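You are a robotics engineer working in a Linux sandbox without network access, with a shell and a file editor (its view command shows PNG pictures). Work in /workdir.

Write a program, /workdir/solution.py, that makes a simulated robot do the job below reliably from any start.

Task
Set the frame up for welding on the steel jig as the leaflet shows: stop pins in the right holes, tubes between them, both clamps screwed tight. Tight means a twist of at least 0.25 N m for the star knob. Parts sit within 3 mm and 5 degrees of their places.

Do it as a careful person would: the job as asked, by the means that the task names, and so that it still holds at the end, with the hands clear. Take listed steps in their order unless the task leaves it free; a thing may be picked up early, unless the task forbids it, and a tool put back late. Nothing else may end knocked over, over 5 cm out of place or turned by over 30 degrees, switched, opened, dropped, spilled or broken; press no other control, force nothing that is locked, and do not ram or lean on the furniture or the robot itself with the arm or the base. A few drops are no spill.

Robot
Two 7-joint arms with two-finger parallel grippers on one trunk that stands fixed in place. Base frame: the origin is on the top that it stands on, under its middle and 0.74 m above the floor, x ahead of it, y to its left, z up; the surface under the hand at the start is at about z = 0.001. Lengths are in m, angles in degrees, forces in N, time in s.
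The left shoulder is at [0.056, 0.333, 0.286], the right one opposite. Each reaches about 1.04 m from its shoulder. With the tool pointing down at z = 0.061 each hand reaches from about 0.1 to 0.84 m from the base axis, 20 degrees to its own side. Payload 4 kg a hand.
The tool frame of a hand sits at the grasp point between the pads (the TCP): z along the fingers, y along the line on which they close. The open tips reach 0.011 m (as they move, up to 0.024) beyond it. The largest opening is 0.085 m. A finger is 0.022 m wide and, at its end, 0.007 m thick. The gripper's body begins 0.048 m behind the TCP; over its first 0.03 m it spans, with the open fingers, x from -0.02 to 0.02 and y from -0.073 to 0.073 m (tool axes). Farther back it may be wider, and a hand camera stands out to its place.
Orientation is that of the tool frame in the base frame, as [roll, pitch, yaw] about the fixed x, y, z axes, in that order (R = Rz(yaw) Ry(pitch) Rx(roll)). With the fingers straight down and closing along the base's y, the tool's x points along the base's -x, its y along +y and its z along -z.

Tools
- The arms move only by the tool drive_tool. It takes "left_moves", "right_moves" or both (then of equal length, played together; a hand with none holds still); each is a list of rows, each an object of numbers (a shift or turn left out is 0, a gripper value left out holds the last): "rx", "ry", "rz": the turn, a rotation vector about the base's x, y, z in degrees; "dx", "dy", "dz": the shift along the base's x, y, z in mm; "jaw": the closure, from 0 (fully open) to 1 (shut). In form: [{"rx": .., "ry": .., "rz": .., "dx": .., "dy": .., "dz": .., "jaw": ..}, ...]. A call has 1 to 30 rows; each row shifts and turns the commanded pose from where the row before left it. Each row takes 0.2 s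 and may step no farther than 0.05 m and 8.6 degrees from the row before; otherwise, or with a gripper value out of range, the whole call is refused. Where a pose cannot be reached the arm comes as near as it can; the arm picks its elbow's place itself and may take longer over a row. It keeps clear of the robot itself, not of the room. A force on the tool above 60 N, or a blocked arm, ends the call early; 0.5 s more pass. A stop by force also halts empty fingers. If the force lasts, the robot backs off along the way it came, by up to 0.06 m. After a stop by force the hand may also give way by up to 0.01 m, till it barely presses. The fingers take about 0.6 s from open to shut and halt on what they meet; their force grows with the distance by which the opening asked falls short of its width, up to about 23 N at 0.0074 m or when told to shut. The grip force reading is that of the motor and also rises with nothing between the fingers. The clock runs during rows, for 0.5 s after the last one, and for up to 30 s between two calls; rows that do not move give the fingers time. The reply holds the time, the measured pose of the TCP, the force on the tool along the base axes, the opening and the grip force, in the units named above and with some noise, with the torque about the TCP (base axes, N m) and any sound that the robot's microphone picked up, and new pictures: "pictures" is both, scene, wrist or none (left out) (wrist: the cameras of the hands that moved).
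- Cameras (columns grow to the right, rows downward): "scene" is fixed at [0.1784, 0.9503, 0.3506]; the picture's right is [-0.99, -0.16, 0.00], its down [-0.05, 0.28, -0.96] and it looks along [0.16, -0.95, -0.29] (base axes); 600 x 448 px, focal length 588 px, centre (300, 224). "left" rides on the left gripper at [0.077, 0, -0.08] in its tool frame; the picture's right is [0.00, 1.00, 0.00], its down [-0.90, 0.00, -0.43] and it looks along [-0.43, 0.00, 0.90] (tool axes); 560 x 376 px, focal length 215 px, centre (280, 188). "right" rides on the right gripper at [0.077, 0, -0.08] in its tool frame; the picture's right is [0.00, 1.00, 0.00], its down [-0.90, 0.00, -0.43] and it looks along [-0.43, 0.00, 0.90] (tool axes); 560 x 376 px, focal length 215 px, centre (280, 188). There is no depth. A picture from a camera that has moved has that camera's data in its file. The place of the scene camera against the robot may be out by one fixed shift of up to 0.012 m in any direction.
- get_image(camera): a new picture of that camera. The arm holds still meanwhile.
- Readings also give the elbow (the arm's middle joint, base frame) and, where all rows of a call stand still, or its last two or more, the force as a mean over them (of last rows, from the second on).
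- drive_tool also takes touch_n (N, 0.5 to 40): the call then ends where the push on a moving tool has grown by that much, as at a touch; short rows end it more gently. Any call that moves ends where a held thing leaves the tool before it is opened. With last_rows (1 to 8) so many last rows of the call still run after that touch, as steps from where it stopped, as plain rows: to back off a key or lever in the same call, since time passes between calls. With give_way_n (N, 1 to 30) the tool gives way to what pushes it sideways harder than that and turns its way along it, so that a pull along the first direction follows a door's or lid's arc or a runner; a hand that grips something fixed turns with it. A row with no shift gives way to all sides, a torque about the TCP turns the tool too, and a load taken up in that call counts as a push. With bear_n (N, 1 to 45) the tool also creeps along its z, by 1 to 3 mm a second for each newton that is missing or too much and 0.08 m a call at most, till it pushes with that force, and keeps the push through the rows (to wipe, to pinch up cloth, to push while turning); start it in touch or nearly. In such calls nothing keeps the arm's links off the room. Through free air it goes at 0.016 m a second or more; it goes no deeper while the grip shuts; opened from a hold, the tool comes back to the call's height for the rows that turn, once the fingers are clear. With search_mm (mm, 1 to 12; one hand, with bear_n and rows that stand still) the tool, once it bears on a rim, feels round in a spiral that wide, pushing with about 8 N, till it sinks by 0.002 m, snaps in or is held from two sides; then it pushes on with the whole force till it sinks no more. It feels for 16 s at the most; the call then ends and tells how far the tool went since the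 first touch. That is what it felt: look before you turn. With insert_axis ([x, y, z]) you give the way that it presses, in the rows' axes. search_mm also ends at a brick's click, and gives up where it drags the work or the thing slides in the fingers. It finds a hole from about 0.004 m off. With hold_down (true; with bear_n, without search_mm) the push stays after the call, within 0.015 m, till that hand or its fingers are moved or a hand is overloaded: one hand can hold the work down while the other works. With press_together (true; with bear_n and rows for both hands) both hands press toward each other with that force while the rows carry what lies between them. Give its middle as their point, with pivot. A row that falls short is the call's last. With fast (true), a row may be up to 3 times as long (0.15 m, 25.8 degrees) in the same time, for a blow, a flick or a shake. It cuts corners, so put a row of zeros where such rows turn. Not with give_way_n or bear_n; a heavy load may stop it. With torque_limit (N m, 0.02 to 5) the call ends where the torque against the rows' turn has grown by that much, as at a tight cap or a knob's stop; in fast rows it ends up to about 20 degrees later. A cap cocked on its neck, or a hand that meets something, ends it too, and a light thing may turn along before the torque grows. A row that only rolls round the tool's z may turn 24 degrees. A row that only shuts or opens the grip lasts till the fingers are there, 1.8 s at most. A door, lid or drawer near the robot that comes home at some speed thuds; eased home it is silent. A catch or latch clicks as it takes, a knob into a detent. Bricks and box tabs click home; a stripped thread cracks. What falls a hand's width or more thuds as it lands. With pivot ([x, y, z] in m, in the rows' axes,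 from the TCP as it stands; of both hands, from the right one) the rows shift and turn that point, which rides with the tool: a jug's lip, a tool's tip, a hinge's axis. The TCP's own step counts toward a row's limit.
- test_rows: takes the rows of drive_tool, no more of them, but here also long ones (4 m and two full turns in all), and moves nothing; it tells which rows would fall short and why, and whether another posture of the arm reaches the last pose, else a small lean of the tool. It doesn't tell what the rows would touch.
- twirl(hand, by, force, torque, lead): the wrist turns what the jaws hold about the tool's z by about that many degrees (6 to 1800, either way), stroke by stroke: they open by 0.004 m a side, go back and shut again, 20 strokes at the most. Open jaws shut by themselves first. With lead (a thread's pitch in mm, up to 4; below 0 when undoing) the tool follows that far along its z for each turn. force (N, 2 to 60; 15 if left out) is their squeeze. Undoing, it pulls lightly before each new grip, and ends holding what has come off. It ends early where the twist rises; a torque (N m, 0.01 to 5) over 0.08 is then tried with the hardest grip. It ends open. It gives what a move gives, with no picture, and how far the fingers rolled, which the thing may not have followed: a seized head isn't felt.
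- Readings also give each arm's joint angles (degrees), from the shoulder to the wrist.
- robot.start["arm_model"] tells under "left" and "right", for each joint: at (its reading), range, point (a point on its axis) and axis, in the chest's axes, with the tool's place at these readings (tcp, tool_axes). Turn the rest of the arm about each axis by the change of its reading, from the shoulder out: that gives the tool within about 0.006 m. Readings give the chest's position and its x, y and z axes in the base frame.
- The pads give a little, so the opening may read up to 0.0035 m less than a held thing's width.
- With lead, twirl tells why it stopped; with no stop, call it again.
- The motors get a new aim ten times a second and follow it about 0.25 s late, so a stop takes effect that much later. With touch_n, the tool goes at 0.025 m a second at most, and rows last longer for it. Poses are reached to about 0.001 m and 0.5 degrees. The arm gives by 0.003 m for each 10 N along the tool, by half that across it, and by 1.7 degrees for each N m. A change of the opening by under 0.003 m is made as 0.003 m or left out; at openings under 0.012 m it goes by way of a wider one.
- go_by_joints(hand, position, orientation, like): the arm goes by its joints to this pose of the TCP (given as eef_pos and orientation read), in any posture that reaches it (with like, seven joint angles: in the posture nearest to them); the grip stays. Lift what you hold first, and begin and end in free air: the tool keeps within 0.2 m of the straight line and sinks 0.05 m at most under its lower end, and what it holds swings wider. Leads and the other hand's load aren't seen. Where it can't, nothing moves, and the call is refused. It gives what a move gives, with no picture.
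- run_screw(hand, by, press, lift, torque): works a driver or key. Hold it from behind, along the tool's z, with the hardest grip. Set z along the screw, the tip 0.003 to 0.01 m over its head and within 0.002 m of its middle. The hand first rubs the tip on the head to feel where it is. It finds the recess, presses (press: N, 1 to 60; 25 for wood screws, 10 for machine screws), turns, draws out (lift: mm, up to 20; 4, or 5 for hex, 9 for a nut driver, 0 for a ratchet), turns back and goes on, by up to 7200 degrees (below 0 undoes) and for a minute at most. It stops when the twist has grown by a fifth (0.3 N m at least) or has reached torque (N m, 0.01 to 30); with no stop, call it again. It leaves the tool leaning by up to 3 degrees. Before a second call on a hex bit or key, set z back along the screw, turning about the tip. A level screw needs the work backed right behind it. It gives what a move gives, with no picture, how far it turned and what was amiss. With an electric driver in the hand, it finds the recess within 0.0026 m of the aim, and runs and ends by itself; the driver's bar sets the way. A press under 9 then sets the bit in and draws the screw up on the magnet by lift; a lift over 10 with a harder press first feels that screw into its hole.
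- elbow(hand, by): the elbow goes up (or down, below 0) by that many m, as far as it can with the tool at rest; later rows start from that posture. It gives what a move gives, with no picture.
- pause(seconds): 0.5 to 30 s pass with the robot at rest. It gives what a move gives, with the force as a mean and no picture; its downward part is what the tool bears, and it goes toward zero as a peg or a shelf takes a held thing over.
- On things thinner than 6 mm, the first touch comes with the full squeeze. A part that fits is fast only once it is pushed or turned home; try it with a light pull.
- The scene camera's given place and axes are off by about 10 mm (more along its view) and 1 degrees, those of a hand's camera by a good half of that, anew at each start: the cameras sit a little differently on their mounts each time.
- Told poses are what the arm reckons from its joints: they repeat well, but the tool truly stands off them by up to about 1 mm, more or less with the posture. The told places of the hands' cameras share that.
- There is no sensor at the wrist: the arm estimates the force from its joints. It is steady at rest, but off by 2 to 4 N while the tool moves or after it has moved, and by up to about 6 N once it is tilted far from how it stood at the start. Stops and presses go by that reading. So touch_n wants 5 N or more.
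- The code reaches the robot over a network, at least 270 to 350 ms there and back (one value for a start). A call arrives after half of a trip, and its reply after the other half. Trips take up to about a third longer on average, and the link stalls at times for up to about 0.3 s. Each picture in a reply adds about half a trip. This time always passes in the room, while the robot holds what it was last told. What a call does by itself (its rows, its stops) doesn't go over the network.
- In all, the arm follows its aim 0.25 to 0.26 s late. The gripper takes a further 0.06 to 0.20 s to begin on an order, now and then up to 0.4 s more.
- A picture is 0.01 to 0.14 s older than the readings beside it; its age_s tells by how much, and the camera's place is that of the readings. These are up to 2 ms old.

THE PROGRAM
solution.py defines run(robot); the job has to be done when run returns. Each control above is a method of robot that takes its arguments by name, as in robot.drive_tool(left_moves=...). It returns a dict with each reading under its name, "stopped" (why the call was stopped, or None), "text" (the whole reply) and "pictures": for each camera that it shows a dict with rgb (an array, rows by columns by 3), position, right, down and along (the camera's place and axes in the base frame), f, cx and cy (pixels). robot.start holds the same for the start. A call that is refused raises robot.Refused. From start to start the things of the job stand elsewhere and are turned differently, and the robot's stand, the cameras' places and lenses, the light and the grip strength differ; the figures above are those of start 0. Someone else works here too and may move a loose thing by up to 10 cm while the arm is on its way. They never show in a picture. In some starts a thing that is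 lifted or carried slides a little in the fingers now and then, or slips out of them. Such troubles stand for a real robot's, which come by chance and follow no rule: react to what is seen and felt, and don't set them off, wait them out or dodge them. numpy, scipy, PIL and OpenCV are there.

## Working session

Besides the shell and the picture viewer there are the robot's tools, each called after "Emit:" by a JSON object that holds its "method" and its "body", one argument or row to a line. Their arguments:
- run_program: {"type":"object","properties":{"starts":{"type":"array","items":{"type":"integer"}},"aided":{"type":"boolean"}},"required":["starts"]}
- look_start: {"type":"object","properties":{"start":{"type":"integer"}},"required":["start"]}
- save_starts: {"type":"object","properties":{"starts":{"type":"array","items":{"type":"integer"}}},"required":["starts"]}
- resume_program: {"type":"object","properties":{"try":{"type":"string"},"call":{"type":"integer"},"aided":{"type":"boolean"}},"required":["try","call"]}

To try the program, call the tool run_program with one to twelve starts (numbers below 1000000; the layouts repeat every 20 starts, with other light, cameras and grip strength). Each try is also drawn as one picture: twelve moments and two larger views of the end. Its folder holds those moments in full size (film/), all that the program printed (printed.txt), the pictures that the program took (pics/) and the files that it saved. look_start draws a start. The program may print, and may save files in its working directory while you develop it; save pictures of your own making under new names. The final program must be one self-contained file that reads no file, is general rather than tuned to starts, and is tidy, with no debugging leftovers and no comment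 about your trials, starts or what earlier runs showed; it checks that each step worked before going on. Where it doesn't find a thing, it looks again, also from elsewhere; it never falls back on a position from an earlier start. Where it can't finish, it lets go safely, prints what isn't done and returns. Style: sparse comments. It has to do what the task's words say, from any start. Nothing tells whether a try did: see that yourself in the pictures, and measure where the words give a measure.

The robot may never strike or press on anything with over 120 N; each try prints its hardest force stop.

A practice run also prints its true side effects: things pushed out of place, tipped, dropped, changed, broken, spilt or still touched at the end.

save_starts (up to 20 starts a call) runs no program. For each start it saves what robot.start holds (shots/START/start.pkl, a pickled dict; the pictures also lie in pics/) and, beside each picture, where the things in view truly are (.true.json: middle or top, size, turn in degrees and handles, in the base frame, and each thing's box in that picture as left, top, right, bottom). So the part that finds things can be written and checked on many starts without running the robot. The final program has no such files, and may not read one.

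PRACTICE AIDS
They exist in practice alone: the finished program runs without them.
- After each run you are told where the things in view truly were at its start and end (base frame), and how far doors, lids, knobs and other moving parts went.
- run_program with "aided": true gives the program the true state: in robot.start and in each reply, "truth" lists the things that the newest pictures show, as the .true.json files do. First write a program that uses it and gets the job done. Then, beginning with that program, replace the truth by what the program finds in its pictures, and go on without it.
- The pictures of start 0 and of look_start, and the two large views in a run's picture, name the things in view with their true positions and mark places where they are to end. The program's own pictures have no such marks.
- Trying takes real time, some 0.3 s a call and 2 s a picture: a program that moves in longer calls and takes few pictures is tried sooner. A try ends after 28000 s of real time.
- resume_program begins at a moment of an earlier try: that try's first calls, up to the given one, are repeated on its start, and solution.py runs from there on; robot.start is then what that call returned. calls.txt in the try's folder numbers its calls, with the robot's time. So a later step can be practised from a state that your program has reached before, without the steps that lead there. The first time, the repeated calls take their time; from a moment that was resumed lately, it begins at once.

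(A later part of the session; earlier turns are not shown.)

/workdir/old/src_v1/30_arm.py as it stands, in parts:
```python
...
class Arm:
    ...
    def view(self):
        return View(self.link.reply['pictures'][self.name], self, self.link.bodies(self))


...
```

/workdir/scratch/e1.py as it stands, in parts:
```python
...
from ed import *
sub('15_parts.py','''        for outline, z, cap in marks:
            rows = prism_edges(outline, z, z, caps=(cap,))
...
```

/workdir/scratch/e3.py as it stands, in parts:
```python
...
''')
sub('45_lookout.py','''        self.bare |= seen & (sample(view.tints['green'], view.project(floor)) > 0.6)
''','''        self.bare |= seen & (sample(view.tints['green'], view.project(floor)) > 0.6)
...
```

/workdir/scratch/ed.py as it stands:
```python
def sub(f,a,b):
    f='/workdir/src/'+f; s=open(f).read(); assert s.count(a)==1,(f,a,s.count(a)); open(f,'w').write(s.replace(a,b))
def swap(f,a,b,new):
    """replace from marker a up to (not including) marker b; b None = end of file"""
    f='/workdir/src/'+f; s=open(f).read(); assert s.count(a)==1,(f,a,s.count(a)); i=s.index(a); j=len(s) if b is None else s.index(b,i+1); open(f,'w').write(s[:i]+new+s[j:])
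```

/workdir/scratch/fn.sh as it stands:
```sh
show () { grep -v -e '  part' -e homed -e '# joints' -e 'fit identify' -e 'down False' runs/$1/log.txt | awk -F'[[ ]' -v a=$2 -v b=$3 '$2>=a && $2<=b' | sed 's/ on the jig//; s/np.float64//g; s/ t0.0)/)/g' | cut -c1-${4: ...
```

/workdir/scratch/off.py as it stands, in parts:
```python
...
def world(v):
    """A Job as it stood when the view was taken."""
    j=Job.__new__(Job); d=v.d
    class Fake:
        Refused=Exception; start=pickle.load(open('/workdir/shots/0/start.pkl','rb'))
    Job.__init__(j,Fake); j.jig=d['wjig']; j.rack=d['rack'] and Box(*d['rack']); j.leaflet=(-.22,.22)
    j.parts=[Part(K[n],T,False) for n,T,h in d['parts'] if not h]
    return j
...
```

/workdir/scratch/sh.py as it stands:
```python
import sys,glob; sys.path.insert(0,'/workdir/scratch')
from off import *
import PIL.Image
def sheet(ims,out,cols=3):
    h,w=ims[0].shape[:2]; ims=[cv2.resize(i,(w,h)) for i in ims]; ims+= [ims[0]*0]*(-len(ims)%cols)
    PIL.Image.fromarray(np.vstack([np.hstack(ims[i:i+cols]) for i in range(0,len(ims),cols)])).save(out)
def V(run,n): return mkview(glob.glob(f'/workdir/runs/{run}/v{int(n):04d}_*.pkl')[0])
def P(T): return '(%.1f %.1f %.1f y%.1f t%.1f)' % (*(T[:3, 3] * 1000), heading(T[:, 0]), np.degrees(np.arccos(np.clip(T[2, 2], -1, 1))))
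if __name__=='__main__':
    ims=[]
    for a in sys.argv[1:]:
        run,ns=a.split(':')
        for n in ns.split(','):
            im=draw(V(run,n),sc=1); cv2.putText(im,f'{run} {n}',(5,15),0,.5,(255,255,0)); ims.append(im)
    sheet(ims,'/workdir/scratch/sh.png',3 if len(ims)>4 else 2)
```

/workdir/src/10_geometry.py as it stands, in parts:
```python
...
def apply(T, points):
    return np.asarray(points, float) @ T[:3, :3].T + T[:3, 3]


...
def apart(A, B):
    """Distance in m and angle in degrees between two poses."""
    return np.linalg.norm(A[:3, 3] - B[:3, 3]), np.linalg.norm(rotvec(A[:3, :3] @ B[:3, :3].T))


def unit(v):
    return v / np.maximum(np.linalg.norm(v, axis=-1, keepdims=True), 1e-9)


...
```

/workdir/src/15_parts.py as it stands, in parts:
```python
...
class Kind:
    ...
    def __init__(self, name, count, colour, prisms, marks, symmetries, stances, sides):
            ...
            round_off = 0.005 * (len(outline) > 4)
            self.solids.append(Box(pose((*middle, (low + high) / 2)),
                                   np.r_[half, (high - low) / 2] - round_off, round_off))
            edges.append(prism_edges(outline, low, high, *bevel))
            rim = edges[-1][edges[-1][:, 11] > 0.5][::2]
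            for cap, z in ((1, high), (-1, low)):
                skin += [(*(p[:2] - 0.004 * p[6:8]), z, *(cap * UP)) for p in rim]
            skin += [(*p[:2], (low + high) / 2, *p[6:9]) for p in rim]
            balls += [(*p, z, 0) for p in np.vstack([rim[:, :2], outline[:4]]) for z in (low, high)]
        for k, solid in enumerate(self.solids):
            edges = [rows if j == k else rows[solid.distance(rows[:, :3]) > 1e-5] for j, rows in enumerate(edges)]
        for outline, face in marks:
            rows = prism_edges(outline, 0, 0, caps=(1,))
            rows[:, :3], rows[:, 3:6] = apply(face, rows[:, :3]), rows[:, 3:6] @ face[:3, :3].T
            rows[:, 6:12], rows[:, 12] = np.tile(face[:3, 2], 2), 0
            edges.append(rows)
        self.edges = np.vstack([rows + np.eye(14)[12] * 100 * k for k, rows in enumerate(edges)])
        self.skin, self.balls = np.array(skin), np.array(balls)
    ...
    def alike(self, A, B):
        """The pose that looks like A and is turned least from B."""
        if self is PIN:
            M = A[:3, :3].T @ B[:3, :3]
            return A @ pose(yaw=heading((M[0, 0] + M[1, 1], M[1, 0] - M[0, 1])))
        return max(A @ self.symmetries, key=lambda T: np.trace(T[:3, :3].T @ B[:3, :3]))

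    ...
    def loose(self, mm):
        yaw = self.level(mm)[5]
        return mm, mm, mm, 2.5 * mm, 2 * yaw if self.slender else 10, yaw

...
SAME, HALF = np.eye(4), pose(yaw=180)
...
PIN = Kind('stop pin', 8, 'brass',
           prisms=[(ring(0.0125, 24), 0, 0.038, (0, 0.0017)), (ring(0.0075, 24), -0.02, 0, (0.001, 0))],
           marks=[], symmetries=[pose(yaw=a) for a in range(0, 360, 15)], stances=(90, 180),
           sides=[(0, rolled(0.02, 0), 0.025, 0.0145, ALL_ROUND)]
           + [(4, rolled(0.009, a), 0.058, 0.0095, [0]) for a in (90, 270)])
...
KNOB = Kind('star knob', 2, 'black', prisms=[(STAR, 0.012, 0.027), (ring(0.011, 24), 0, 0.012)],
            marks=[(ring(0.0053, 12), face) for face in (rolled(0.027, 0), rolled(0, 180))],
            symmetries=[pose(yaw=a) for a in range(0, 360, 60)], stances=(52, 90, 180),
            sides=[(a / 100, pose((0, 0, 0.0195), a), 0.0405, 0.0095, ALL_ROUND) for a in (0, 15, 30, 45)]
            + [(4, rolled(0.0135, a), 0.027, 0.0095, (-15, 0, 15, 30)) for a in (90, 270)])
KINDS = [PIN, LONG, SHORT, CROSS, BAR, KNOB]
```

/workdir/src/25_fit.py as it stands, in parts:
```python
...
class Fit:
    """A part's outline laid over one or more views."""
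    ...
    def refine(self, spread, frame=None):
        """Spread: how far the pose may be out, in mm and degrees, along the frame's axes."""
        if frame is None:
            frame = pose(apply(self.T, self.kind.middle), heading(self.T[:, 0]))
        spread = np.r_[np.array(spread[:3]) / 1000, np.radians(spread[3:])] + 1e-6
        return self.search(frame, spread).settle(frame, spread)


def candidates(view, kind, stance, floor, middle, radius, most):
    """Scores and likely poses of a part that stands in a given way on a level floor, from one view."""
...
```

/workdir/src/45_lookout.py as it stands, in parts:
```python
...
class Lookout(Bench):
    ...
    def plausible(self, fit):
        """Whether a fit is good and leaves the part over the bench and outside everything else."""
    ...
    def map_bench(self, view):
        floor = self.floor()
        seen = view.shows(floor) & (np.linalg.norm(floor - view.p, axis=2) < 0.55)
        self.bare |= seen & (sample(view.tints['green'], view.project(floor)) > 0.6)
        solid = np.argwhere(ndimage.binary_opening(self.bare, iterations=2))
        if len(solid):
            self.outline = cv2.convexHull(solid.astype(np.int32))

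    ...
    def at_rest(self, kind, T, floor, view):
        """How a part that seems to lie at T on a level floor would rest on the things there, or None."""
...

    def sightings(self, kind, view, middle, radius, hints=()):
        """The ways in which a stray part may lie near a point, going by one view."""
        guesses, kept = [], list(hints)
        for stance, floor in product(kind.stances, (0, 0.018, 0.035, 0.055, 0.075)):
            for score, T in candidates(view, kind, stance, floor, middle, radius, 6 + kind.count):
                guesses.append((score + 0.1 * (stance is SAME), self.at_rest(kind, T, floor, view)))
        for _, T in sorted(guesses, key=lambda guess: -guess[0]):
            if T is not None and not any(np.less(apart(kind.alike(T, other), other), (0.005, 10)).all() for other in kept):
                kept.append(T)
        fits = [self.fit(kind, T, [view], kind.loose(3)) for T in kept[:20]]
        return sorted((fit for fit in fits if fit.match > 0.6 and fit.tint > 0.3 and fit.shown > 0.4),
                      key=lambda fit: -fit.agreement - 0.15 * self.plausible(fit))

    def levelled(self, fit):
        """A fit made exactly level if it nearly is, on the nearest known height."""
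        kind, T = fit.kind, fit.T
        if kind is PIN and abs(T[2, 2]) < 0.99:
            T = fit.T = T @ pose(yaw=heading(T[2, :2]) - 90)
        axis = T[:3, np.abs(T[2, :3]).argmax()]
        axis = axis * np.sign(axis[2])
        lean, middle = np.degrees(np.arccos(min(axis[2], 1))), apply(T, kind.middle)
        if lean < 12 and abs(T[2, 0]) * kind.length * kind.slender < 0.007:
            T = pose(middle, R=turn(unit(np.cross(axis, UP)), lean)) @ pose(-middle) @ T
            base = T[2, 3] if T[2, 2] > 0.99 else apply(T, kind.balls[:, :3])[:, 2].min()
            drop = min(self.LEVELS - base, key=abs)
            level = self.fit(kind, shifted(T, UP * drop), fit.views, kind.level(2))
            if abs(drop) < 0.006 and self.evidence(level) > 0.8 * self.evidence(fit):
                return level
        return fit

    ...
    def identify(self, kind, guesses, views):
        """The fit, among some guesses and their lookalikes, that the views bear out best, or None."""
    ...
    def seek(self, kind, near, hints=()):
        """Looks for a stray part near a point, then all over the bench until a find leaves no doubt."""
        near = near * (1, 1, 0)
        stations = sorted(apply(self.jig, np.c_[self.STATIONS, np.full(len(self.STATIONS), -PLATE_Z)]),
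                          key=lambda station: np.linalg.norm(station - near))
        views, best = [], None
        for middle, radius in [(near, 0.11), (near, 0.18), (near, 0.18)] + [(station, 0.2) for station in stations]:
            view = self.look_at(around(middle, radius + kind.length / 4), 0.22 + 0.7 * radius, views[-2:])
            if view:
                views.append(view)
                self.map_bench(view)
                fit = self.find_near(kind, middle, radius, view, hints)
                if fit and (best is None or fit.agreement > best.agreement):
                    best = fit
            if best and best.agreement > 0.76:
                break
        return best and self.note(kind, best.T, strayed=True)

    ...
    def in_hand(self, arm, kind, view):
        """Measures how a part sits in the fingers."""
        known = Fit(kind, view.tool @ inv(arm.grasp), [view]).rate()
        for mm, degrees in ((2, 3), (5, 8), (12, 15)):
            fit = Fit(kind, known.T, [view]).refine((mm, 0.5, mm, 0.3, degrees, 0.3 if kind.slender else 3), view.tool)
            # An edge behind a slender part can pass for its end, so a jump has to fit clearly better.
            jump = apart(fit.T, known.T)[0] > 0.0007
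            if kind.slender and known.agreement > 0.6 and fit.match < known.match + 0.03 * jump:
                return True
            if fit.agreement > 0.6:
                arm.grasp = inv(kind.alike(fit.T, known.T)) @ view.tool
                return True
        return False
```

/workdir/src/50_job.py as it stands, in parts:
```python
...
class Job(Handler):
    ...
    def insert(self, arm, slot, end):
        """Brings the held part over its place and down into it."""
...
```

View /workdir/scratch/sh.png

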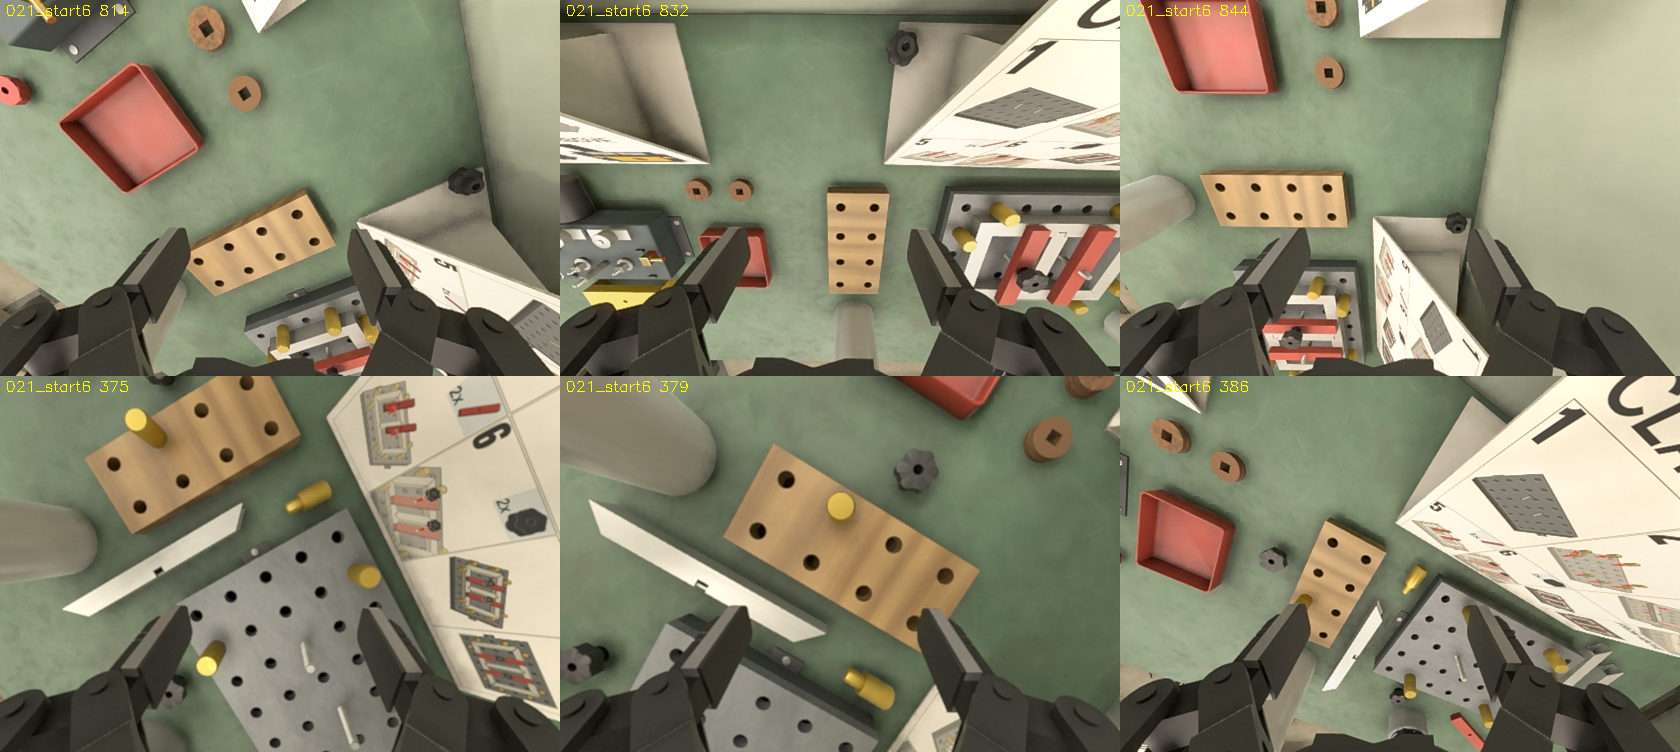

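```bash
cd /workdir; . scratch/fn.sh; echo START1; show 021_start1 620 750 190 | grep -v -e 'view ' -e sightings; echo START2;  show 021_start2 494 575 190 | grep -v -e 'view ' -e sightings -e twirl
```

```text
START1
[623 1276s] SEEK star knob [0.105 0.086 0.017] ('(110.0 96.7 8.4 y-17.2 t55.7)', 'no truth')
[623 1276s] == star knob at x = 0 mm, y = 50 mm try 4 cpu 232
[623 1276s] plan star knob (110.0 96.7 8.4 y-17.2 t55.7) ('right', 'pick', '(103.0 83.3 32.2 y64.1 t175.6)', 'drop', '(369.8 152.3 110.6 y-165.0 t120.0)', 'gap', 0.0525, 'cost', (9.2), 'G', 
[626 1287s]    fit spot star knob (109.6 96.4 7.8 y-17.1 t57.3) sh0.57 m0.92 ag0.90 ti0.87 no truth
[630 1293s] pick True gap 0.0391 [-0.9, 0.4, 3.4]
[633 1301s]    fit in_hand star knob (382.8 156.0 106.8 y-1.9 t5.5) sh0.40 m0.77 ag0.75 ti0.82 no truth
[633 1301s]   in hand True (15.3 0.1 24.6 y-151.7 t124.8) jig (0.8 -0.4 0.0 y0.0)
[639 1308s]   down True [1.  0.3 2.6] [-3.3, 2.5, 2.5]
[641 1310s]    fit in_hand star knob (381.9 154.4 104.2 y1.1 t2.1) sh0.40 m0.82 ag0.80 ti0.84 no truth
[641 1310s]   in hand True (15.2 -0.1 25.0 y-152.6 t123.3) jig (0.8 -0.1 0.0 y0.0)
[647 1316s]   down True [-0.2 -0.1  2.4] [-2.0, 0.0, 2.9]
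[649 1318s]    fit in_hand star knob (380.7 154.6 104.6 y-0.3 t2.1) sh0.40 m0.83 ag0.79 ti0.85 no truth
[649 1318s]   in hand True (15.2 -0.0 24.5 y-152.7 t125.2) jig (0.4 -0.1 0.0 y0.0)
[655 1324s]   down True [0.5 0.5 2.9] [-2.8, 2.0, 2.7]
[657 1326s]    fit in_hand star knob (381.4 156.0 104.0 y0.6 t1.6) sh0.40 m0.80 ag0.68 ti0.79 no truth
[657 1326s]   in hand True (14.7 0.0 24.8 y-153.9 t126.7) jig (0.0 0.0 0.0 y-0.0)
[663 1333s]   down True [0.4 0.3 3.3] [-2.1, 1.6, 1.9]
[665 1335s]    fit in_hand star knob (380.3 153.3 104.2 y0.4 t0.7) sh0.40 m0.85 ag0.79 ti0.87 no truth
[665 1335s]   in hand True (15.0 0.1 24.7 y-154.0 t125.9) jig (0.7 -0.3 0.0 y0.0)
[671 1341s]   down True [ 0.1 -0.1  2.8] [-2.1, -0.4, 2.6]
[673 1343s]    fit in_hand star knob (382.0 154.6 104.7 y0.3 t0.4) sh0.40 m0.80 ag0.75 ti0.86 no truth
[673 1343s]   in hand True (15.0 0.1 24.7 y-154.2 t125.7) jig (0.6 -0.1 0.0 y0.0)
[679 1350s]   down True [0.  0.2 2.9] [-1.9, -0.5, 2.0]
[681 1352s]    fit in_hand star knob (380.1 154.9 104.6 y0.9 t0.5) sh0.40 m0.83 ag0.74 ti0.75 no truth
[681 1352s]   in hand True (14.7 0.1 24.9 y-155.3 t126.2) jig (0.6 -0.1 0.0 y0.0)
[687 1358s]   down True [-0.   0.5  3. ] [-1.3, -0.5, 2.0]
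[689 1360s]    fit in_hand star knob (381.9 155.9 104.3 y0.3 t0.8) sh0.40 m0.82 ag0.74 ti0.85 no truth
[689 1360s]   in hand True (15.0 0.0 24.8 y-155.2 t125.4) jig (0.6 -0.2 0.0 y0.0)
[695 1367s]   down True [-0.5  0.2  3.1] [-1.9, 1.1, 1.3]
[696 1368s] TROUBLE in insert : the star knob at x = 0 mm, y = 50 mm does not go in
[699 1374s]    fit in_hand star knob (108.6 97.0 67.0 y-141.5 t60.1) sh0.60 m0.80 ag0.60 ti0.83 no truth
[699 1374s]   in hand True (15.7 -0.4 24.6 y-155.5 t122.7) jig (0.0 0.0 0.0 y-0.0)
[701 1378s]   down True [-266.7  -70.3  -79.2] [-1.6, 0.1, 1.9]
[712 1403s] SEEK star knob [0.103 0.086 0.015] ('(111.7 98.1 7.0 y-152.8 t51.3)', 'no truth')
[715 1413s]    fit measure long tube (456.2 105.8 35.0 y90.3) sh1.00 m0.74 ag0.74 ti0.76 err[ 0.2  0.8 -0.5] yaw90.0 tilt0
[715 1413s]    fit measure clamp bar (380.8 155.5 60.0 y-179.6) sh1.00 m0.89 ag0.78 ti0.96 err[-0.2  0.5 -0.5] yaw0.0 tilt0
[715 1413s] INSPECT [('long ', '(0.2 -2.0 0.0 y0.2)'), ('long ', '(-1.0 -0.5 0.0 y0.1)'), ('short', '(-2.0 -1.0 -0.0 y-0.0)'), ('short', '(0.4 -0.2 0.0 y0.1)'), ('cross', '(1.0 0.6 -0.0 y-17
[715 1413s] == star knob at x = 0 mm, y = 50 mm try 5 cpu 251
[715 1413s] plan star knob (111.7 98.1 7.0 y-152.8 t51.3) ('right', 'pick', '(111.0 80.8 31.5 y61.9 t163.0)', 'drop', '(387.0 148.8 113.3 y-45.0 t135.0)', 'gap', 0.0525, 'cost', (7.1), 'G', 
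[719 1422s]    fit spot star knob (110.7 97.6 5.3 y-153.1 t51.0) sh0.86 m0.92 ag0.87 ti0.91 no truth
[723 1428s] pick True gap 0.0391 [1.8, 0.3, 1.7]
[726 1434s]    fit in_hand star knob (380.0 155.9 105.4 y118.1 t2.6) sh0.40 m0.80 ag0.73 ti0.89 no truth
[726 1434s]   in hand True (13.1 0.0 27.2 y-155.6 t134.0) jig (0.0 0.0 0.0 y-0.0)
[732 1441s]   down True [0.5 0.  1.3] [-1.2, -1.1, 4.3]
[738 1449s]    fit measure star knob (379.0 153.8 84.7 y82.6) sh1.00 m0.17 ag0.16 ti0.54 no truth
[738 1449s]    fit measure star knob (396.2 161.6 84.7 y63.4) sh1.00 m0.38 ag0.24 ti0.56 no truth
[738 1449s]    fit measure short tube (381.5 -18.3 35.0 y0.2) sh0.00 m0.00 ag0.00 ti0.00 err[ 0.5 -0.3 -0.5] yaw0.0 tilt0
[738 1449s]    fit measure short tube (381.5 -18.3 35.0 y0.3) sh0.00 m0.00 ag0.00 ti0.00 err[ 0.5 -0.3 -0.5] yaw0.0 tilt0
[738 1449s]    fit measure cross tube (382.0 105.9 35.0 y180.0) sh0.50 m0.76 ag0.76 ti0.53 err[-0.   0.9 -0.5] yaw90.0 tilt0
[738 1449s]    fit measure cross tube (383.6 105.5 35.0 y-179.1) sh0.50 m0.62 ag0.62 ti0.58 err[ 1.6  0.5 -0.5] yaw90.0 tilt0
[738 1449s]    fit measure clamp bar (381.0 55.2 60.0 y-179.6) sh0.00 m0.00 ag0.00 ti0.00 err[ 0.   0.2 -0.5] yaw0.0 tilt0
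[738 1449s]    fit measure clamp bar (381.0 55.2 60.0 y-179.7) sh0.00 m0.00 ag0.00 ti0.00 err[ 0.   0.2 -0.5] yaw0.0 tilt0
[741 1455s]    fit measure star knob (375.7 160.2 84.7 y61.2) sh1.00 m0.25 ag0.21 ti0.34 no truth
[741 1455s]    fit measure star knob (362.9 171.9 84.7 y46.9) sh1.00 m0.25 ag0.13 ti0.57 no truth
[748 1471s] SEEK star knob [0.381 0.155 0.098] ('(370.6 126.5 85.5 y-157.2 t160.6)', 'no truth')
[748 1471s] INSPECT [('star ', 'OUT'), ('short', '(0.7 -0.7 -0.0 y0.0)'), ('short', '(0.4 -0.2 0.0 y0.1)'), ('cross', '(0.9 0.1 -0.0 y-179.8)'), ('clamp', '(-0.0 -0.4 -0.0 y-179.8)')]
[748 1471s] == star knob at x = 0 mm, y = 50 mm try 6 cpu 264
[748 1471s] plan star knob (370.6 126.5 85.5 y-157.2 t160.6) None
[748 1471s] DETOUR star knob (370.6 126.5 85.5 y-157.2 t160.6) ('right', 'pick', '(376.6 112.3 85.4 y-71.3 t151.7)', 'drop', '(148.2 99.2 33.3 y120.0 t135.0)', 'gap', 0.0475, 'cost', (10.8),
START2
[496 1085s]    fit levelled star knob (343.0 -76.5 60.0 y-115.7) sh1.00 m0.85 ag0.81 ti0.82 err[ 0.  -1.5 -1.5] yaw125.0 tilt6
[496 1085s] SEEK star knob [ 0.343 -0.074  0.116] ('(343.0 -76.5 60.0 y-115.7)', 'err[ 0.  -1.5 -1.5] yaw125.0 tilt6')
[499 1094s]    fit measure clamp bar (381.0 -144.6 60.0 y-179.7) sh0.80 m0.83 ag0.68 ti0.96 err[-0.   0.4 -0.5] yaw-180.0 tilt0
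[499 1094s] INSPECT [('short', '(0.0 -0.4 0.0 y0.1)'), ('short', '(1.6 -0.3 -0.0 y-0.1)'), ('cross', '(0.2 -0.8 -0.0 y-179.4)'), ('clamp', '(0.4 0.3 0.0 y-179.7)')]
[499 1094s] == star knob at x = 0 mm, y = -50 mm try 2 cpu 77
[499 1094s] plan star knob (343.0 -76.5 60.0 y-115.7) ('right', 'pick', '(343.0 -76.5 96.3 y4.3 t180.0)', 'drop', '(381.0 -145.3 121.0 y-0.1 t180.0)', 'gap', 0.0525, 'cost', (1.5), 'G', arra
[502 1097s]    fit spot star knob (343.0 -76.0 60.0 y-114.1) sh1.00 m0.93 ag0.90 ti0.77 err[-0.  -1.  -1.5] yaw125.0 tilt6
[506 1104s] pick True gap 0.0412 [0.1, -0.8, 3.5]
[509 1107s]    fit in_hand star knob (380.3 -145.7 103.9 y178.7 t1.6) sh1.00 m0.75 ag0.63 ti0.93 err[-1.  -0.8 -1.6] yaw119.0 tilt5
[509 1107s]   in hand True (-0.7 0.2 38.0 y-178.6 t178.4) jig (0.0 0.0 0.0 y-0.0)
[515 1114s]   down True [0.7 0.6 0.5] [-0.9, 1.4, -0.5]
[521 1121s]    fit measure star knob (386.0 -149.5 84.7 y117.0) sh1.00 m0.49 ag0.46 ti0.29 err[-19.  -10.5   3.2] yaw102.0 tilt90
[521 1121s]    fit measure star knob (405.5 -142.1 84.7 y134.5) sh1.00 m0.55 ag0.33 ti0.67 err[ 0.5 -3.1  3.2] yaw102.0 tilt90
[524 1126s]    fit measure star knob (384.5 -148.9 84.7 y126.0) sh1.00 m0.43 ag0.26 ti0.26 err[-20.5  -9.9   3.2] yaw102.0 tilt90
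[524 1126s]    fit measure star knob (398.5 -133.8 84.7 y117.2) sh1.00 m0.49 ag0.33 ti0.74 err[-6.5  5.2  3.2] yaw102.0 tilt90
[536 1159s]    fit levelled star knob (393.0 -144.0 93.5 y102.3 t90.0) sh1.00 m0.75 ag0.70 ti0.93 err[ 1.2 -2.1 -1.5] yaw102.0 tilt90
[548 1196s] SEEK star knob [ 0.381 -0.145  0.098] ('(392.8 -141.0 92.8 y103.3 t87.8)', 'err[ 0.9  0.9 -1.7] yaw102.0 tilt90')
[548 1196s] INSPECT [('star ', 'OUT'), ('short', '(-1.1 0.1 0.0 y-0.6)'), ('short', '(1.7 0.0 0.0 y-0.3)'), ('cross', '(0.0 0.3 -0.0 y-179.9)')]
[548 1196s] == star knob at x = 0 mm, y = -50 mm try 3 cpu 119
[548 1196s] plan star knob (392.8 -141.0 92.8 y103.3 t87.8) ('left', 'pick', '(417.2 -133.7 104.8 y7.1 t150.8)', 'drop', '(375.4 -135.7 110.6 y-60.1 t120.0)', 'gap', 0.0525, 'cost', (8.9), '
[555 1222s]    fit spot star knob (391.1 -142.0 94.3 y101.6 t90.3) sh1.00 m0.81 ag0.69 ti0.76 err[-0.7 -0.3 -0.7] yaw102.0 tilt90
[559 1229s] pick True gap 0.0403 [0.3, -1.6, -0.2]
[562 1235s]    fit in_hand star knob (381.2 -145.7 106.1 y119.1 t1.7) sh1.00 m0.89 ag0.85 ti0.83 err[-0.1 -0.5  0.6] yaw-2.0 tilt1
[562 1235s]   in hand True (-15.5 -0.6 22.1 y-178.2 t121.6) jig (0.0 0.0 0.0 y-0.0)
[568 1242s]   down True [0.1 0.1 0.6] [-2.2, -1.9, -0.4]
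[574 1249s]    fit measure short tube (382.2 28.1 35.0 y179.3) sh0.00 m0.00 ag0.00 ti0.00 err[ 1.2 -0.9 -0.5] yaw-180.0 tilt0
[574 1249s]    fit measure short tube (382.2 28.1 35.0 y179.3) sh0.00 m0.00 ag0.00 ti0.00 err[ 1.2 -0.9 -0.5] yaw-180.0 tilt0
[574 1249s]    fit measure cross tube (380.9 -96.1 35.0 y179.9) sh0.33 m0.97 ag0.94 ti0.91 err[-0.1 -1.1 -0.5] yaw-90.0 tilt0
[574 1249s]    fit measure cross tube (381.3 -96.1 35.0 y179.9) sh0.33 m1.00 ag1.00 ti0.91 err[ 0.3 -1.1 -0.5] yaw-90.0 tilt0
```

```bash
cd /workdir; . scratch/fn.sh; echo START37; show 021_start37 224 262 190 | grep -v -e 'view ' -e sightings; echo START6;  show 021_start6 104 190 190 | grep -v -e 'view ' -e sightings -e twirl; for s in 9 13 25; do grep -A3 'CHAOS drop stop' runs/021_start$s/log.txt | cut -c1-160; done
```

```text
START37
[225 414s] pick True gap 0.0244 [-0.6, 0.9, -0.2]
[226 416s] CHAOS drop stop pin (356.1 203.3 62.3 y170.0 t0.1)
[231 423s]    fit in_hand stop pin (327.6 108.0 74.8 y155.9 t8.9) sh1.00 m0.44 ag0.29 ti0.58 err[ 5.9 -4.6 20.7] yaw-134.0 tilt30
[231 423s]    fit in_hand stop pin (320.6 113.0 58.6 y143.4 t30.3) sh0.50 m0.93 ag0.80 ti0.96 err[ 1.4 -1.6  3.4] yaw-134.0 tilt30
[231 423s]   in hand True (-13.1 -1.0 42.3 y179.4 t149.8) jig (0.2 0.1 0.0 y0.1)
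[232 423s]   # test_rows ['left hand would fall short: row 1, 2 (row 1: joint 4 at its end (1 is at the shoulder); short by 0.004 m and 6.0 degrees; no clear posture reaches the last pose fr
[232 423s] TROUBLE in insert : the stop pin at x = -50 mm, y = 150 mm does not go in
[232 423s]   no travel left (340.3 313.0 129.2 y9.9 t149.8) [16.5, 28.1, -30.6, 120.1, 23.0, 37.5, -32.8]
[232 423s]   SHUN set_down left (340.3 313.0 69.2 y9.9 t149.8)
[233 425s]   down True [-100.8    0.2   34.5] [0.7, 2.5, -1.5]
[242 442s]    fit levelled stop pin (330.3 106.0 45.6 y60.9 t90.0) sh1.00 m0.98 ag0.98 ti0.91 err[-0.8 -0.4 -1.4] yaw-119.0 tilt89
[242 442s] SEEK stop pin [0.325 0.111 0.066] ('(330.3 106.0 45.6 y60.9 t90.0)', 'err[-0.8 -0.4 -1.4] yaw-119.0 tilt89')
[242 442s] INSPECT []
[242 442s] == stop pin at x = -50 mm, y = 150 mm try 2 cpu 37
[242 442s] plan stop pin (330.3 106.0 45.6 y60.9 t90.0) ('left', 'pick', '(355.2 92.1 60.3 y-29.1 t150.0)', 'drop', '(341.5 115.4 63.5 y-135.1 t120.0)', 'gap', 0.037, 'cost', (14.9), 'G', ar
[246 457s]    fit spot stop pin (329.4 106.8 45.6 y60.6 t90.0) sh0.75 m0.97 ag0.97 ti0.97 err[-1.7  0.4 -1.4] yaw-119.0 tilt89
[250 463s] pick True gap 0.0244 [1.7, 0.7, 2.3]
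[253 471s]    fit in_hand stop pin (332.4 106.4 72.0 y45.1 t0.1) sh1.00 m1.00 ag1.00 ti0.40 err[-0.6 -0.6 -1. ] yaw124.0 tilt0
[253 471s]   in hand True (-17.4 0.0 26.8 y180.0 t120.2) jig (-0.0 -0.3 0.0 y0.0)
[259 479s]   down True [-0.6  0.1 -0.5] [3.1, -1.0, 1.1]
START6
[104 258s] pick True gap 0.0249 [0.8, 0.8, 0.1]
[105 264s] CHAOS drop stop pin (328.7 -70.6 74.2 y-171.5 t0.1)
[110 269s]    fit in_hand stop pin (329.3 -145.4 76.5 y176.6 t3.1) sh1.00 m0.42 ag0.29 ti0.59 err[-2.2 -7.5 21.4] yaw-149.0 tilt21
[110 269s]    fit in_hand stop pin (343.1 -144.3 75.7 y172.9 t15.3) sh0.50 m0.39 ag0.34 ti0.95 err[13.5 -6.7 20.4] yaw-149.0 tilt21
[110 269s]    fit in_hand stop pin (312.9 -145.5 48.3 y177.1 t22.9) sh0.50 m0.74 ag0.54 ti0.96 err[-15.6  -7.6  -7.4] yaw-149.0 tilt21
[110 269s]   in hand False (-0.1 0.0 28.9 y180.0 t180.0) jig (-0.1 0.2 0.0 y0.0)
[112 271s] TROUBLE in home_in : the left arm did not get there: 
[114 274s]   # drive_tool ['stopped in row 7 (left hand): the held thing left the tool; the commanded pose is now the measured one']
[114 274s] TROUBLE in travel : the stop pin slipped out
[123 288s]    fit levelled stop pin (329.9 -83.9 45.6 y-175.2 t90.0) sh1.00 m0.93 ag0.91 ti0.91 err[ 0.1 -1.  -1.4] yaw-176.0 tilt91
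[123 288s] SEEK stop pin [ 0.326 -0.022  0.071] ('(329.9 -83.9 45.6 y-175.2 t90.0)', 'err[ 0.1 -1.  -1.4] yaw-176.0 tilt91')
[123 288s] INSPECT []
[123 288s] == stop pin at x = 50 mm, y = -150 mm try 2 cpu 27
[123 288s] plan stop pin (329.9 -83.9 45.6 y-175.2 t90.0) ('left', 'pick', '(327.0 -49.2 60.5 y-85.2 t135.0)', 'drop', '(341.6 -135.1 69.8 y45.0 t135.0)', 'gap', 0.032, 'cost', (15.2), 'G', 
[126 298s]    fit spot stop pin (331.0 -83.9 45.6 y-175.5 t90.0) sh1.00 m0.94 ag0.86 ti0.84 err[ 1.3 -0.9 -1.4] yaw-176.0 tilt91
[131 305s]   SHUN pick left (328.3 -49.1 60.5 y-85.5 t135.0)
[131 305s] pick False gap 0.0319 [-1.9, 2.0, 1.3]
[131 305s] plan stop pin (331.0 -83.9 45.6 y-175.5 t90.0) ('right', 'pick', '(328.3 -49.1 60.5 y-85.5 t135.0)', 'drop', '(341.6 -156.1 69.8 y-45.0 t135.0)', 'gap', 0.032, 'cost', (17.8), 'G'
[138 335s]    fit spot stop pin (330.6 -83.5 45.6 y-175.4 t90.0) sh1.00 m0.97 ag0.97 ti0.86 err[ 0.9 -0.5 -1.4] yaw-176.0 tilt91
[143 341s]   SHUN pick right (327.8 -48.7 60.5 y-85.4 t135.0)
[143 341s] pick False gap 0.0316 [-0.7, -0.5, 0.1]
[143 341s] plan stop pin (330.6 -83.5 45.6 y-175.4 t90.0) ('right', 'pick', '(327.8 -48.7 60.5 y94.6 t135.0)', 'drop', '(341.6 -156.1 69.8 y135.0 t135.0)', 'gap', 0.032, 'cost', (19.0), 'G',
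[147 353s]    fit spot stop pin (330.6 -84.8 45.6 y-175.4 t90.0) sh0.50 m0.80 ag0.80 ti0.97 err[ 0.8 -1.8 -1.4] yaw-176.0 tilt91
[147 353s]    fit spot stop pin (330.6 -84.8 45.6 y-175.4 t90.0) sh0.50 m0.80 ag0.80 ti0.97 err[ 0.9 -1.8 -1.4] yaw-176.0 tilt91
[147 353s]   SHUN pick right (327.8 -48.7 60.5 y94.6 t135.0)
[154 367s]    fit levelled stop pin (330.8 -83.3 45.6 y-176.0 t90.0) sh1.00 m0.89 ag0.64 ti0.93 err[ 1.2 -0.3 -1.4] yaw-176.0 tilt91
[160 383s]    fit levelled stop pin (330.6 -83.2 45.6 y-175.3 t90.0) sh1.00 m0.84 ag0.80 ti0.94 err[ 0.9 -0.2 -1.4] yaw-176.0 tilt91
[160 383s] SEEK stop pin [ 0.33  -0.075  0.046] ('(330.6 -83.2 45.6 y-175.3 t90.0)', 'err[ 0.9 -0.2 -1.4] yaw-176.0 tilt91')
[160 383s] TROUBLE in pick : the stop pin is not where it was
[160 383s] INSPECT []
[160 383s] == stop pin at x = 50 mm, y = -150 mm try 3 cpu 48
[160 383s] plan stop pin (330.6 -83.2 45.6 y-175.3 t90.0) None
[160 383s] DETOUR stop pin (330.6 -83.2 45.6 y-175.3 t90.0) ('right', 'pick', '(329.0 -63.3 62.6 y94.7 t180.0)', 'drop', '(501.0 -343.0 27.6 y-60.0 t180.0)', 'gap', 0.037, 'cost', (6.5), 'G'
[163 396s]    fit spot stop pin (330.6 -83.5 45.6 y-176.1 t90.0) sh1.00 m0.96 ag0.86 ti0.94 err[ 1.  -0.5 -1.4] yaw-176.0 tilt91
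[167 402s] pick True gap 0.0244 [0.5, -2.5, -0.4]
[170 408s]    fit in_hand stop pin (490.7 -324.8 71.1 y-65.2 t91.2) sh1.00 m0.93 ag0.90 ti0.97 err[ 0.3  0.4 -1.1] yaw30.0 tilt90
[170 408s]   in hand True (-20.7 0.1 16.5 y-0.1 t88.7) jig (0.0 0.0 0.0 y0.0)
[188 445s]    fit levelled stop pin (492.2 -324.6 10.6 y29.8 t90.0) sh1.00 m0.81 ag0.62 ti0.97 err[ 0.6  0.6 -1.4] yaw30.0 tilt90
[154 345s] CHAOS drop stop pin (478.4 -234.5 73.8 y78.9 t0.2)
[159 353s]    fit in_hand stop pin (482.7 -392.7 75.1 y63.3 t1.0) sh1.00 m0.45 ag0.39 ti0.59 err[-1.4 -3.8 20.1] yaw-132.0 tilt21
[159 353s]    fit in_hand stop pin (486.0 -385.9 58.5 y62.4 t22.9) sh0.50 m0.94 ag0.87 ti0.96 err[0.3 0.  2.8] yaw-132.0 tilt21
[159 353s]   in hand True (-8.6 0.3 44.3 y-179.8 t157.3) jig (-0.2 0.1 0.0 y-0.0 t0.0)
--
[238 480s] CHAOS drop stop pin (414.8 29.9 60.7 y-166.9 t0.1)
[243 487s]    fit in_hand stop pin (430.6 -144.1 53.9 y177.4 t0.8) sh1.00 m0.93 ag0.82 ti0.97 err[ 0.4  0.8 -1.1] yaw-100.0 tilt0
[243 487s]   in hand True (0.3 -0.3 45.0 y-180.0 t179.4) jig (0.3 0.3 0.0 y0.0 t0.0)
[248 492s]   homed [-0.1  0.1 22.4] [0.08 0.08 0.02] [ 36  31  14 109 -11  42 -15]
[109 214s] CHAOS drop stop pin (479.6 -15.3 73.1 y40.1 t0.3)
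[114 219s]    fit in_hand stop pin (479.4 -94.7 73.3 y23.0 t5.6) sh1.00 m0.45 ag0.27 ti0.67 err[-6.4 -2.1 18.3] yaw-137.0 tilt15
[114 219s]    fit in_hand stop pin (487.7 -91.1 54.3 y34.1 t15.2) sh0.50 m1.00 ag1.00 ti0.96 err[ 0.7  0.5 -1. ] yaw-137.0 tilt15
[114 219s]   in hand True (-8.6 0.8 48.4 y-179.8 t164.4) jig (-0.2 -0.3 0.0 y-0.0 t0.0)
--
[220 385s] CHAOS drop stop pin (356.9 255.0 62.8 y91.9 t0.2)
[222 388s] TROUBLE in insert : the stop pin slipped out
[227 393s]   view seek left [0.357 0.234 0.296] [-29  12 -21 121 -20  52 110]
[227 393s]   sightings 7 [('(356.0 262.0 16.9 y-0.1 t36.4)', np.float64(0.8)), ('(356.2 261.4 10.3 y-172.4 t45.0)', np.float64(0.79))]
[104 237s] CHAOS drop stop pin (359.0 129.1 121.4 y89.2 t0.2)
[106 240s] TROUBLE in insert : the stop pin slipped out
[111 245s]   view seek left [0.36  0.108 0.297] [ -5  12 -21 121 -21  45  89]
[111 245s]   sightings 3 [('(428.3 -40.3 45.4 y16.8 t4.7)', np.float64(0.73)), ('(359.6 132.7 45.6 y89.0 t4.7)', np.float64(0.45))]
--
[251 474s] CHAOS drop stop pin (358.7 397.1 62.3 y103.3 t0.1)
[256 482s]    fit in_hand stop pin (330.2 254.7 77.2 y71.3 t2.0) sh1.00 m0.39 ag0.28 ti0.60 err[-1.6 -5.  21.2] yaw-141.0 tilt20
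[256 482s]    fit in_hand stop pin (333.0 262.8 56.2 y74.2 t20.1) sh0.50 m0.91 ag0.80 ti0.96 err[ 0.1 -0.2 -0.4] yaw-141.0 tilt20
[256 482s]   in hand True (-9.0 0.0 44.0 y179.9 t159.8) jig (-0.0 -0.0 0.0 y0.0 t0.0)
```

```bash
cd /workdir; grep -H -B3 'in hand False' runs/02[01]_start*/log.txt | cut -c1-200 | head -40; python3 - <<'E'
import sys; sys.path.insert(0,'scratch')
from ed import *
sub('15_parts.py','''            balls += [(*p, z, 0) for p in np.vstack([rim[:, :2], outline[:4]]) for z in (low, high)]
''','''            corners = outline[::2] if round_off else np.vstack([rim[:, :2], outline])
            balls += [(*p, z, 0) for p in corners for z in (low, high)]
''')
sub('45_lookout.py','''            base = T[2, 3] if T[2, 2] > 0.99 else apply(T, kind.balls[:, :3])[:, 2].min()
            drop = min(self.LEVELS - base, key=abs)
''','''            bases = [apply(T, kind.balls[:, :3])[:, 2].min()] + [T[2, 3]] * bool(T[2, 2] > 0.99)
            drop = min((level - base for level, base in product(self.LEVELS, bases)), key=abs)
''')
swap('45_lookout.py','    def sightings(self','    def levelled(self','''    def unclaimed(self, kind, T, view):
        """Whether a pose is out of line with every part of its kind that is accounted for."""
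        ray = unit(apply(T, kind.middle) - view.p)
        return all(np.linalg.norm(np.cross(part.middle - view.p, ray)) > 0.008
                   for part in self.parts if part.kind is kind)

    def sightings(self, kind, view, middle, radius, hints=()):
        """The ways in which a stray part may lie near a point, going by one view."""
        guesses, kept = [], list(hints)
        for stance, floor in product(kind.stances, (0, 0.018, 0.035, 0.055, 0.075)):
            for score, T in candidates(view, kind, stance, floor, middle, radius, 6 + kind.count):
                guesses.append((score + 0.1 * (stance is SAME), self.at_rest(kind, T, floor, view)))
        for _, T in sorted(guesses, key=lambda guess: -guess[0]):
            if (T is not None and self.unclaimed(kind, T, view)
                    and not any(close(kind.alike(T, other), other, 0.005, 10) for other in kept)):
                kept.append(T)
        fits = [self.fit(kind, T, [view], kind.loose(3)) for T in kept[:20]]
        fits = [fit for fit in fits if fit.match > 0.6 and fit.tint > 0.3 and fit.shown > 0.4]
        return sorted((fit for fit in fits if self.unclaimed(kind, fit.T, view)),
                      key=lambda fit: -fit.agreement - 0.15 * self.plausible(fit))

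''')
sub('10_geometry.py','''def unit(v):''','''def close(A, B, distance, degrees):
    off, askew = apart(A, B)
    return off < distance and askew < degrees


def unit(v):''')
sub('45_lookout.py','''            if best and best.agreement > 0.76:
''','''            # A dark gap between other things can pass for a knob.
            if best and (kind is not KNOB or best.agreement > 0.76):
''')
sub('45_lookout.py','''        for mm, degrees in ((2, 3), (5, 8), (12, 15)):
            fit = Fit(kind, known.T, [view]).refine((mm, 0.5, mm, 0.3, degrees, 0.3 if kind.slender else 3), view.tool)
''','''        skew = 3 if kind is KNOB and arm.held.strayed else 0.3
        for mm, degrees in ((2, 3), (5, 8), (12, 15)):
            spread = mm, 0.5, mm, skew, degrees, 0.3 if kind.slender else 3
            fit = Fit(kind, known.T, [view]).refine(spread, view.tool)
''')
E
python3 - <<'E'
import sys; sys.path.insert(0,'/workdir/scratch')
from off import *
for k in KINDS: print(k.name,len(k.balls),k.length,k.middle,[round(s[2,3],4) for s in k.stances])
E
```

```text
runs/020_start26/log.txt-[408 744s]    fit in_hand short tube (283.0 126.5 61.1 y-0.0 t179.5) sh1.00 m0.71 ag0.39 ti0.85 err[ 0.9 -0.6  0.6] yaw-180.0 tilt0
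runs/020_start26/log.txt-[408 744s]    fit in_hand short tube (283.0 126.5 61.2 y-0.0 t179.5) sh1.00 m0.71 ag0.39 ti0.85 err[ 0.9 -0.6  0.7] yaw-180.0 tilt0
runs/020_start26/log.txt-[408 744s]    fit in_hand short tube (283.0 126.5 61.2 y-0.0 t179.6) sh1.00 m0.71 ag0.39 ti0.85 err[ 0.9 -0.6  0.7] yaw-180.0 tilt0
runs/020_start26/log.txt:[408 744s]   in hand False (-0.6 0.0 1.6 y-0.0 t0.0) jig (0.0 0.0 0.0 y0.0 t0.0)
--
runs/020_start26/log.txt-[540 1152s]    fit in_hand star knob (280.3 -44.6 104.4 y179.3 t0.9) sh1.00 m0.65 ag0.52 ti0.90 no truth
runs/020_start26/log.txt-[540 1152s]    fit in_hand star knob (280.4 -44.7 104.5 y179.6 t0.8) sh1.00 m0.65 ag0.52 ti0.90 no truth
runs/020_start26/log.txt-[540 1152s]    fit in_hand star knob (280.3 -44.7 104.3 y179.8 t0.8) sh1.00 m0.66 ag0.52 ti0.90 no truth
runs/020_start26/log.txt:[540 1152s]   in hand False (0.1 0.0 32.6 y180.0 t180.0) jig (0.1 -0.1 0.0 y0.0 t0.0)
--
runs/021_start1/log.txt-[610 1245s]    fit in_hand star knob (115.2 100.5 72.8 y-168.2 t58.1) sh0.60 m0.54 ag0.48 ti0.46 no truth
runs/021_start1/log.txt-[610 1245s]    fit in_hand star knob (115.4 100.4 73.1 y-172.7 t62.7) sh0.60 m0.56 ag0.36 ti0.52 no truth
runs/021_start1/log.txt-[610 1245s]    fit in_hand star knob (115.7 100.6 72.9 y-169.8 t59.6) sh0.60 m0.57 ag0.49 ti0.49 no truth
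runs/021_start1/log.txt:[610 1245s]   in hand False (19.6 -0.0 13.6 y-90.0 t90.0) jig (0.0 0.0 0.0 y-0.0 t0.0)
--
runs/021_start1/log.txt-[781 1562s]    fit in_hand star knob (150.9 94.7 69.2 y-134.3 t52.5) sh0.62 m0.79 ag0.54 ti0.33 no truth
runs/021_start1/log.txt-[781 1562s]    fit in_hand star knob (150.8 94.7 69.2 y-134.1 t52.6) sh0.62 m0.78 ag0.54 ti0.33 no truth
runs/021_start1/log.txt-[781 1562s]    fit in_hand star knob (150.8 94.6 69.2 y-134.1 t52.4) sh0.62 m0.79 ag0.53 ti0.33 no truth
runs/021_start1/log.txt:[781 1562s]   in hand False (19.9 0.0 17.0 y0.0 t90.0) jig (0.0 0.0 0.0 y-0.0 t0.0)
--
runs/021_start6/log.txt-[110 269s]    fit in_hand stop pin (329.3 -145.4 76.5 y176.6 t3.1) sh1.00 m0.42 ag0.29 ti0.59 err[-2.2 -7.5 21.4] yaw-149.0 tilt21
runs/021_start6/log.txt-[110 269s]    fit in_hand stop pin (343.1 -144.3 75.7 y172.9 t15.3) sh0.50 m0.39 ag0.34 ti0.95 err[13.5 -6.7 20.4] yaw-149.0 tilt21
runs/021_start6/log.txt-[110 269s]    fit in_hand stop pin (312.9 -145.5 48.3 y177.1 t22.9) sh0.50 m0.74 ag0.54 ti0.96 err[-15.6  -7.6  -7.4] yaw-149.0 tilt21
runs/021_start6/log.txt:[110 269s]   in hand False (-0.1 0.0 28.9 y180.0 t180.0) jig (-0.1 0.2 0.0 y0.0 t0.0)
stop pin 48 0.025 [0.    0.    0.009] [np.float64(0.0), np.float64(0.0125), np.float64(0.038)]
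long tube 62 0.272 [0.    0.    0.013] [np.float64(0.0), np.float64(0.0125), np.float64(0.0125), np.float64(0.025)]
short tube 62 0.172 [0.    0.    0.013] [np.float64(0.0), np.float64(0.0125), np.float64(0.0125)]
cross tube 100 0.138 [0.    0.    0.013] [np.float64(0.0), np.float64(0.0125), np.float64(0.025)]
clamp bar 58 0.168 [0.    0.    0.007] [np.float64(0.0), np.float64(0.014)]
star knob 60 0.0416 [0.    0.    0.013] [np.float64(0.0), np.float64(0.0087), np.float64(0.018), np.float64(0.027)]
```

```bash
cd /workdir; cat > scratch/t19.py <<'E'
import sys; sys.path.insert(0,'/workdir/scratch')
from sh import *
def W(v):
    j=world(v); j.bare=np.unpackbits(v.d['bare'])[:j.bare.size].reshape(j.bare.shape).astype(bool); j.map_bench(v); return j
for run,a,b,kind,near in [('021_start6',375,379,PIN,(0.339,0.219,0)),('021_start6',386,379,PIN,(0.339,0.219,0)),('021_start1',135,138,PIN,(0.475,0.366,0)),('021_start1',141,144,PIN,(0.475,0.366,0)),('020_start25',463,466,KNOB,(0.385,-0.077,0))]:
    A,B=V(run,a),V(run,b); j=W(A); t=time.time()
    s=j.sightings(kind,A,np.array(near),0.15)
    print(run,a,[(P(f.T),round(f.agreement,2)) for f in s[:4]])
    if not s: continue
    g=[f.T for f in s[:8]]+[f.T for f in j.sightings(kind,B,apply(s[0].T,kind.middle),0.07)[:4]]
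    f=j.identify(kind,g,[A,B]); print('   ->',f and (P(f.T),f.agreement),round(time.time()-t,1))
E
python3 scratch/t19.py
```

```text
021_start6 375 [('(382.0 216.5 -3.2 y-17.4 t18.3)', np.float64(0.6)), ('(372.1 214.7 2.9 y16.3 t5.2)', np.float64(0.58)), ('(366.3 213.6 12.6 y91.9 t91.3)', np.float64(0.38))]
   -> None 7.9
021_start6 386 [('(393.2 211.9 9.4 y-10.3 t24.2)', np.float64(0.73)), ('(385.9 209.5 0.1 y-3.3 t20.7)', np.float64(0.62)), ('(384.3 220.8 32.6 y-19.3 t160.9)', np.float64(0.56)), ('(387.8 215.6 17.9 y-74.7 t130.8)', np.float64(0.32))]
   -> None 7.3
021_start1 135 [('(363.3 456.7 32.4 y-9.5 t17.3)', np.float64(0.6)), ('(473.2 367.9 12.5 y8.7 t4.2)', np.float64(0.55)), ('(353.5 460.8 64.8 y42.1 t57.5)', np.float64(0.46)), ('(411.8 463.7 59.4 y9.8 t47.2)', np.float64(0.31))]
   -> ('(475.7 366.4 20.0 y39.5 t0.0)', np.float64(0.8478831994645248)) 9.0
021_start1 141 [('(476.6 369.4 23.5 y24.0 t0.7)', np.float64(0.96)), ('(470.0 357.7 4.5 y16.3 t1.4)', np.float64(0.92)), ('(483.3 381.1 36.2 y-21.5 t6.8)', np.float64(0.83)), ('(472.5 360.6 42.5 y150.5 t57.8)', np.float64(0.62))]
   -> ('(474.9 366.8 20.0 y17.3 t0.0)', np.float64(0.7401656584619664)) 13.8
020_start25 463 [('(443.6 9.5 59.2 y-87.9 t116.5)', np.float64(0.62)), ('(367.6 -33.5 43.5 y0.1 t60.2)', np.float64(0.71)), ('(344.1 6.1 53.9 y-174.7 t113.2)', np.float64(0.63)), ('(342.1 65.0 49.0 y-179.0 t91.5)', np.float64(0.6))]
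   -> ('(337.3 91.9 34.6 y-171.2 t81.3)', np.float64(0.6146385597141064)) 18.3
```

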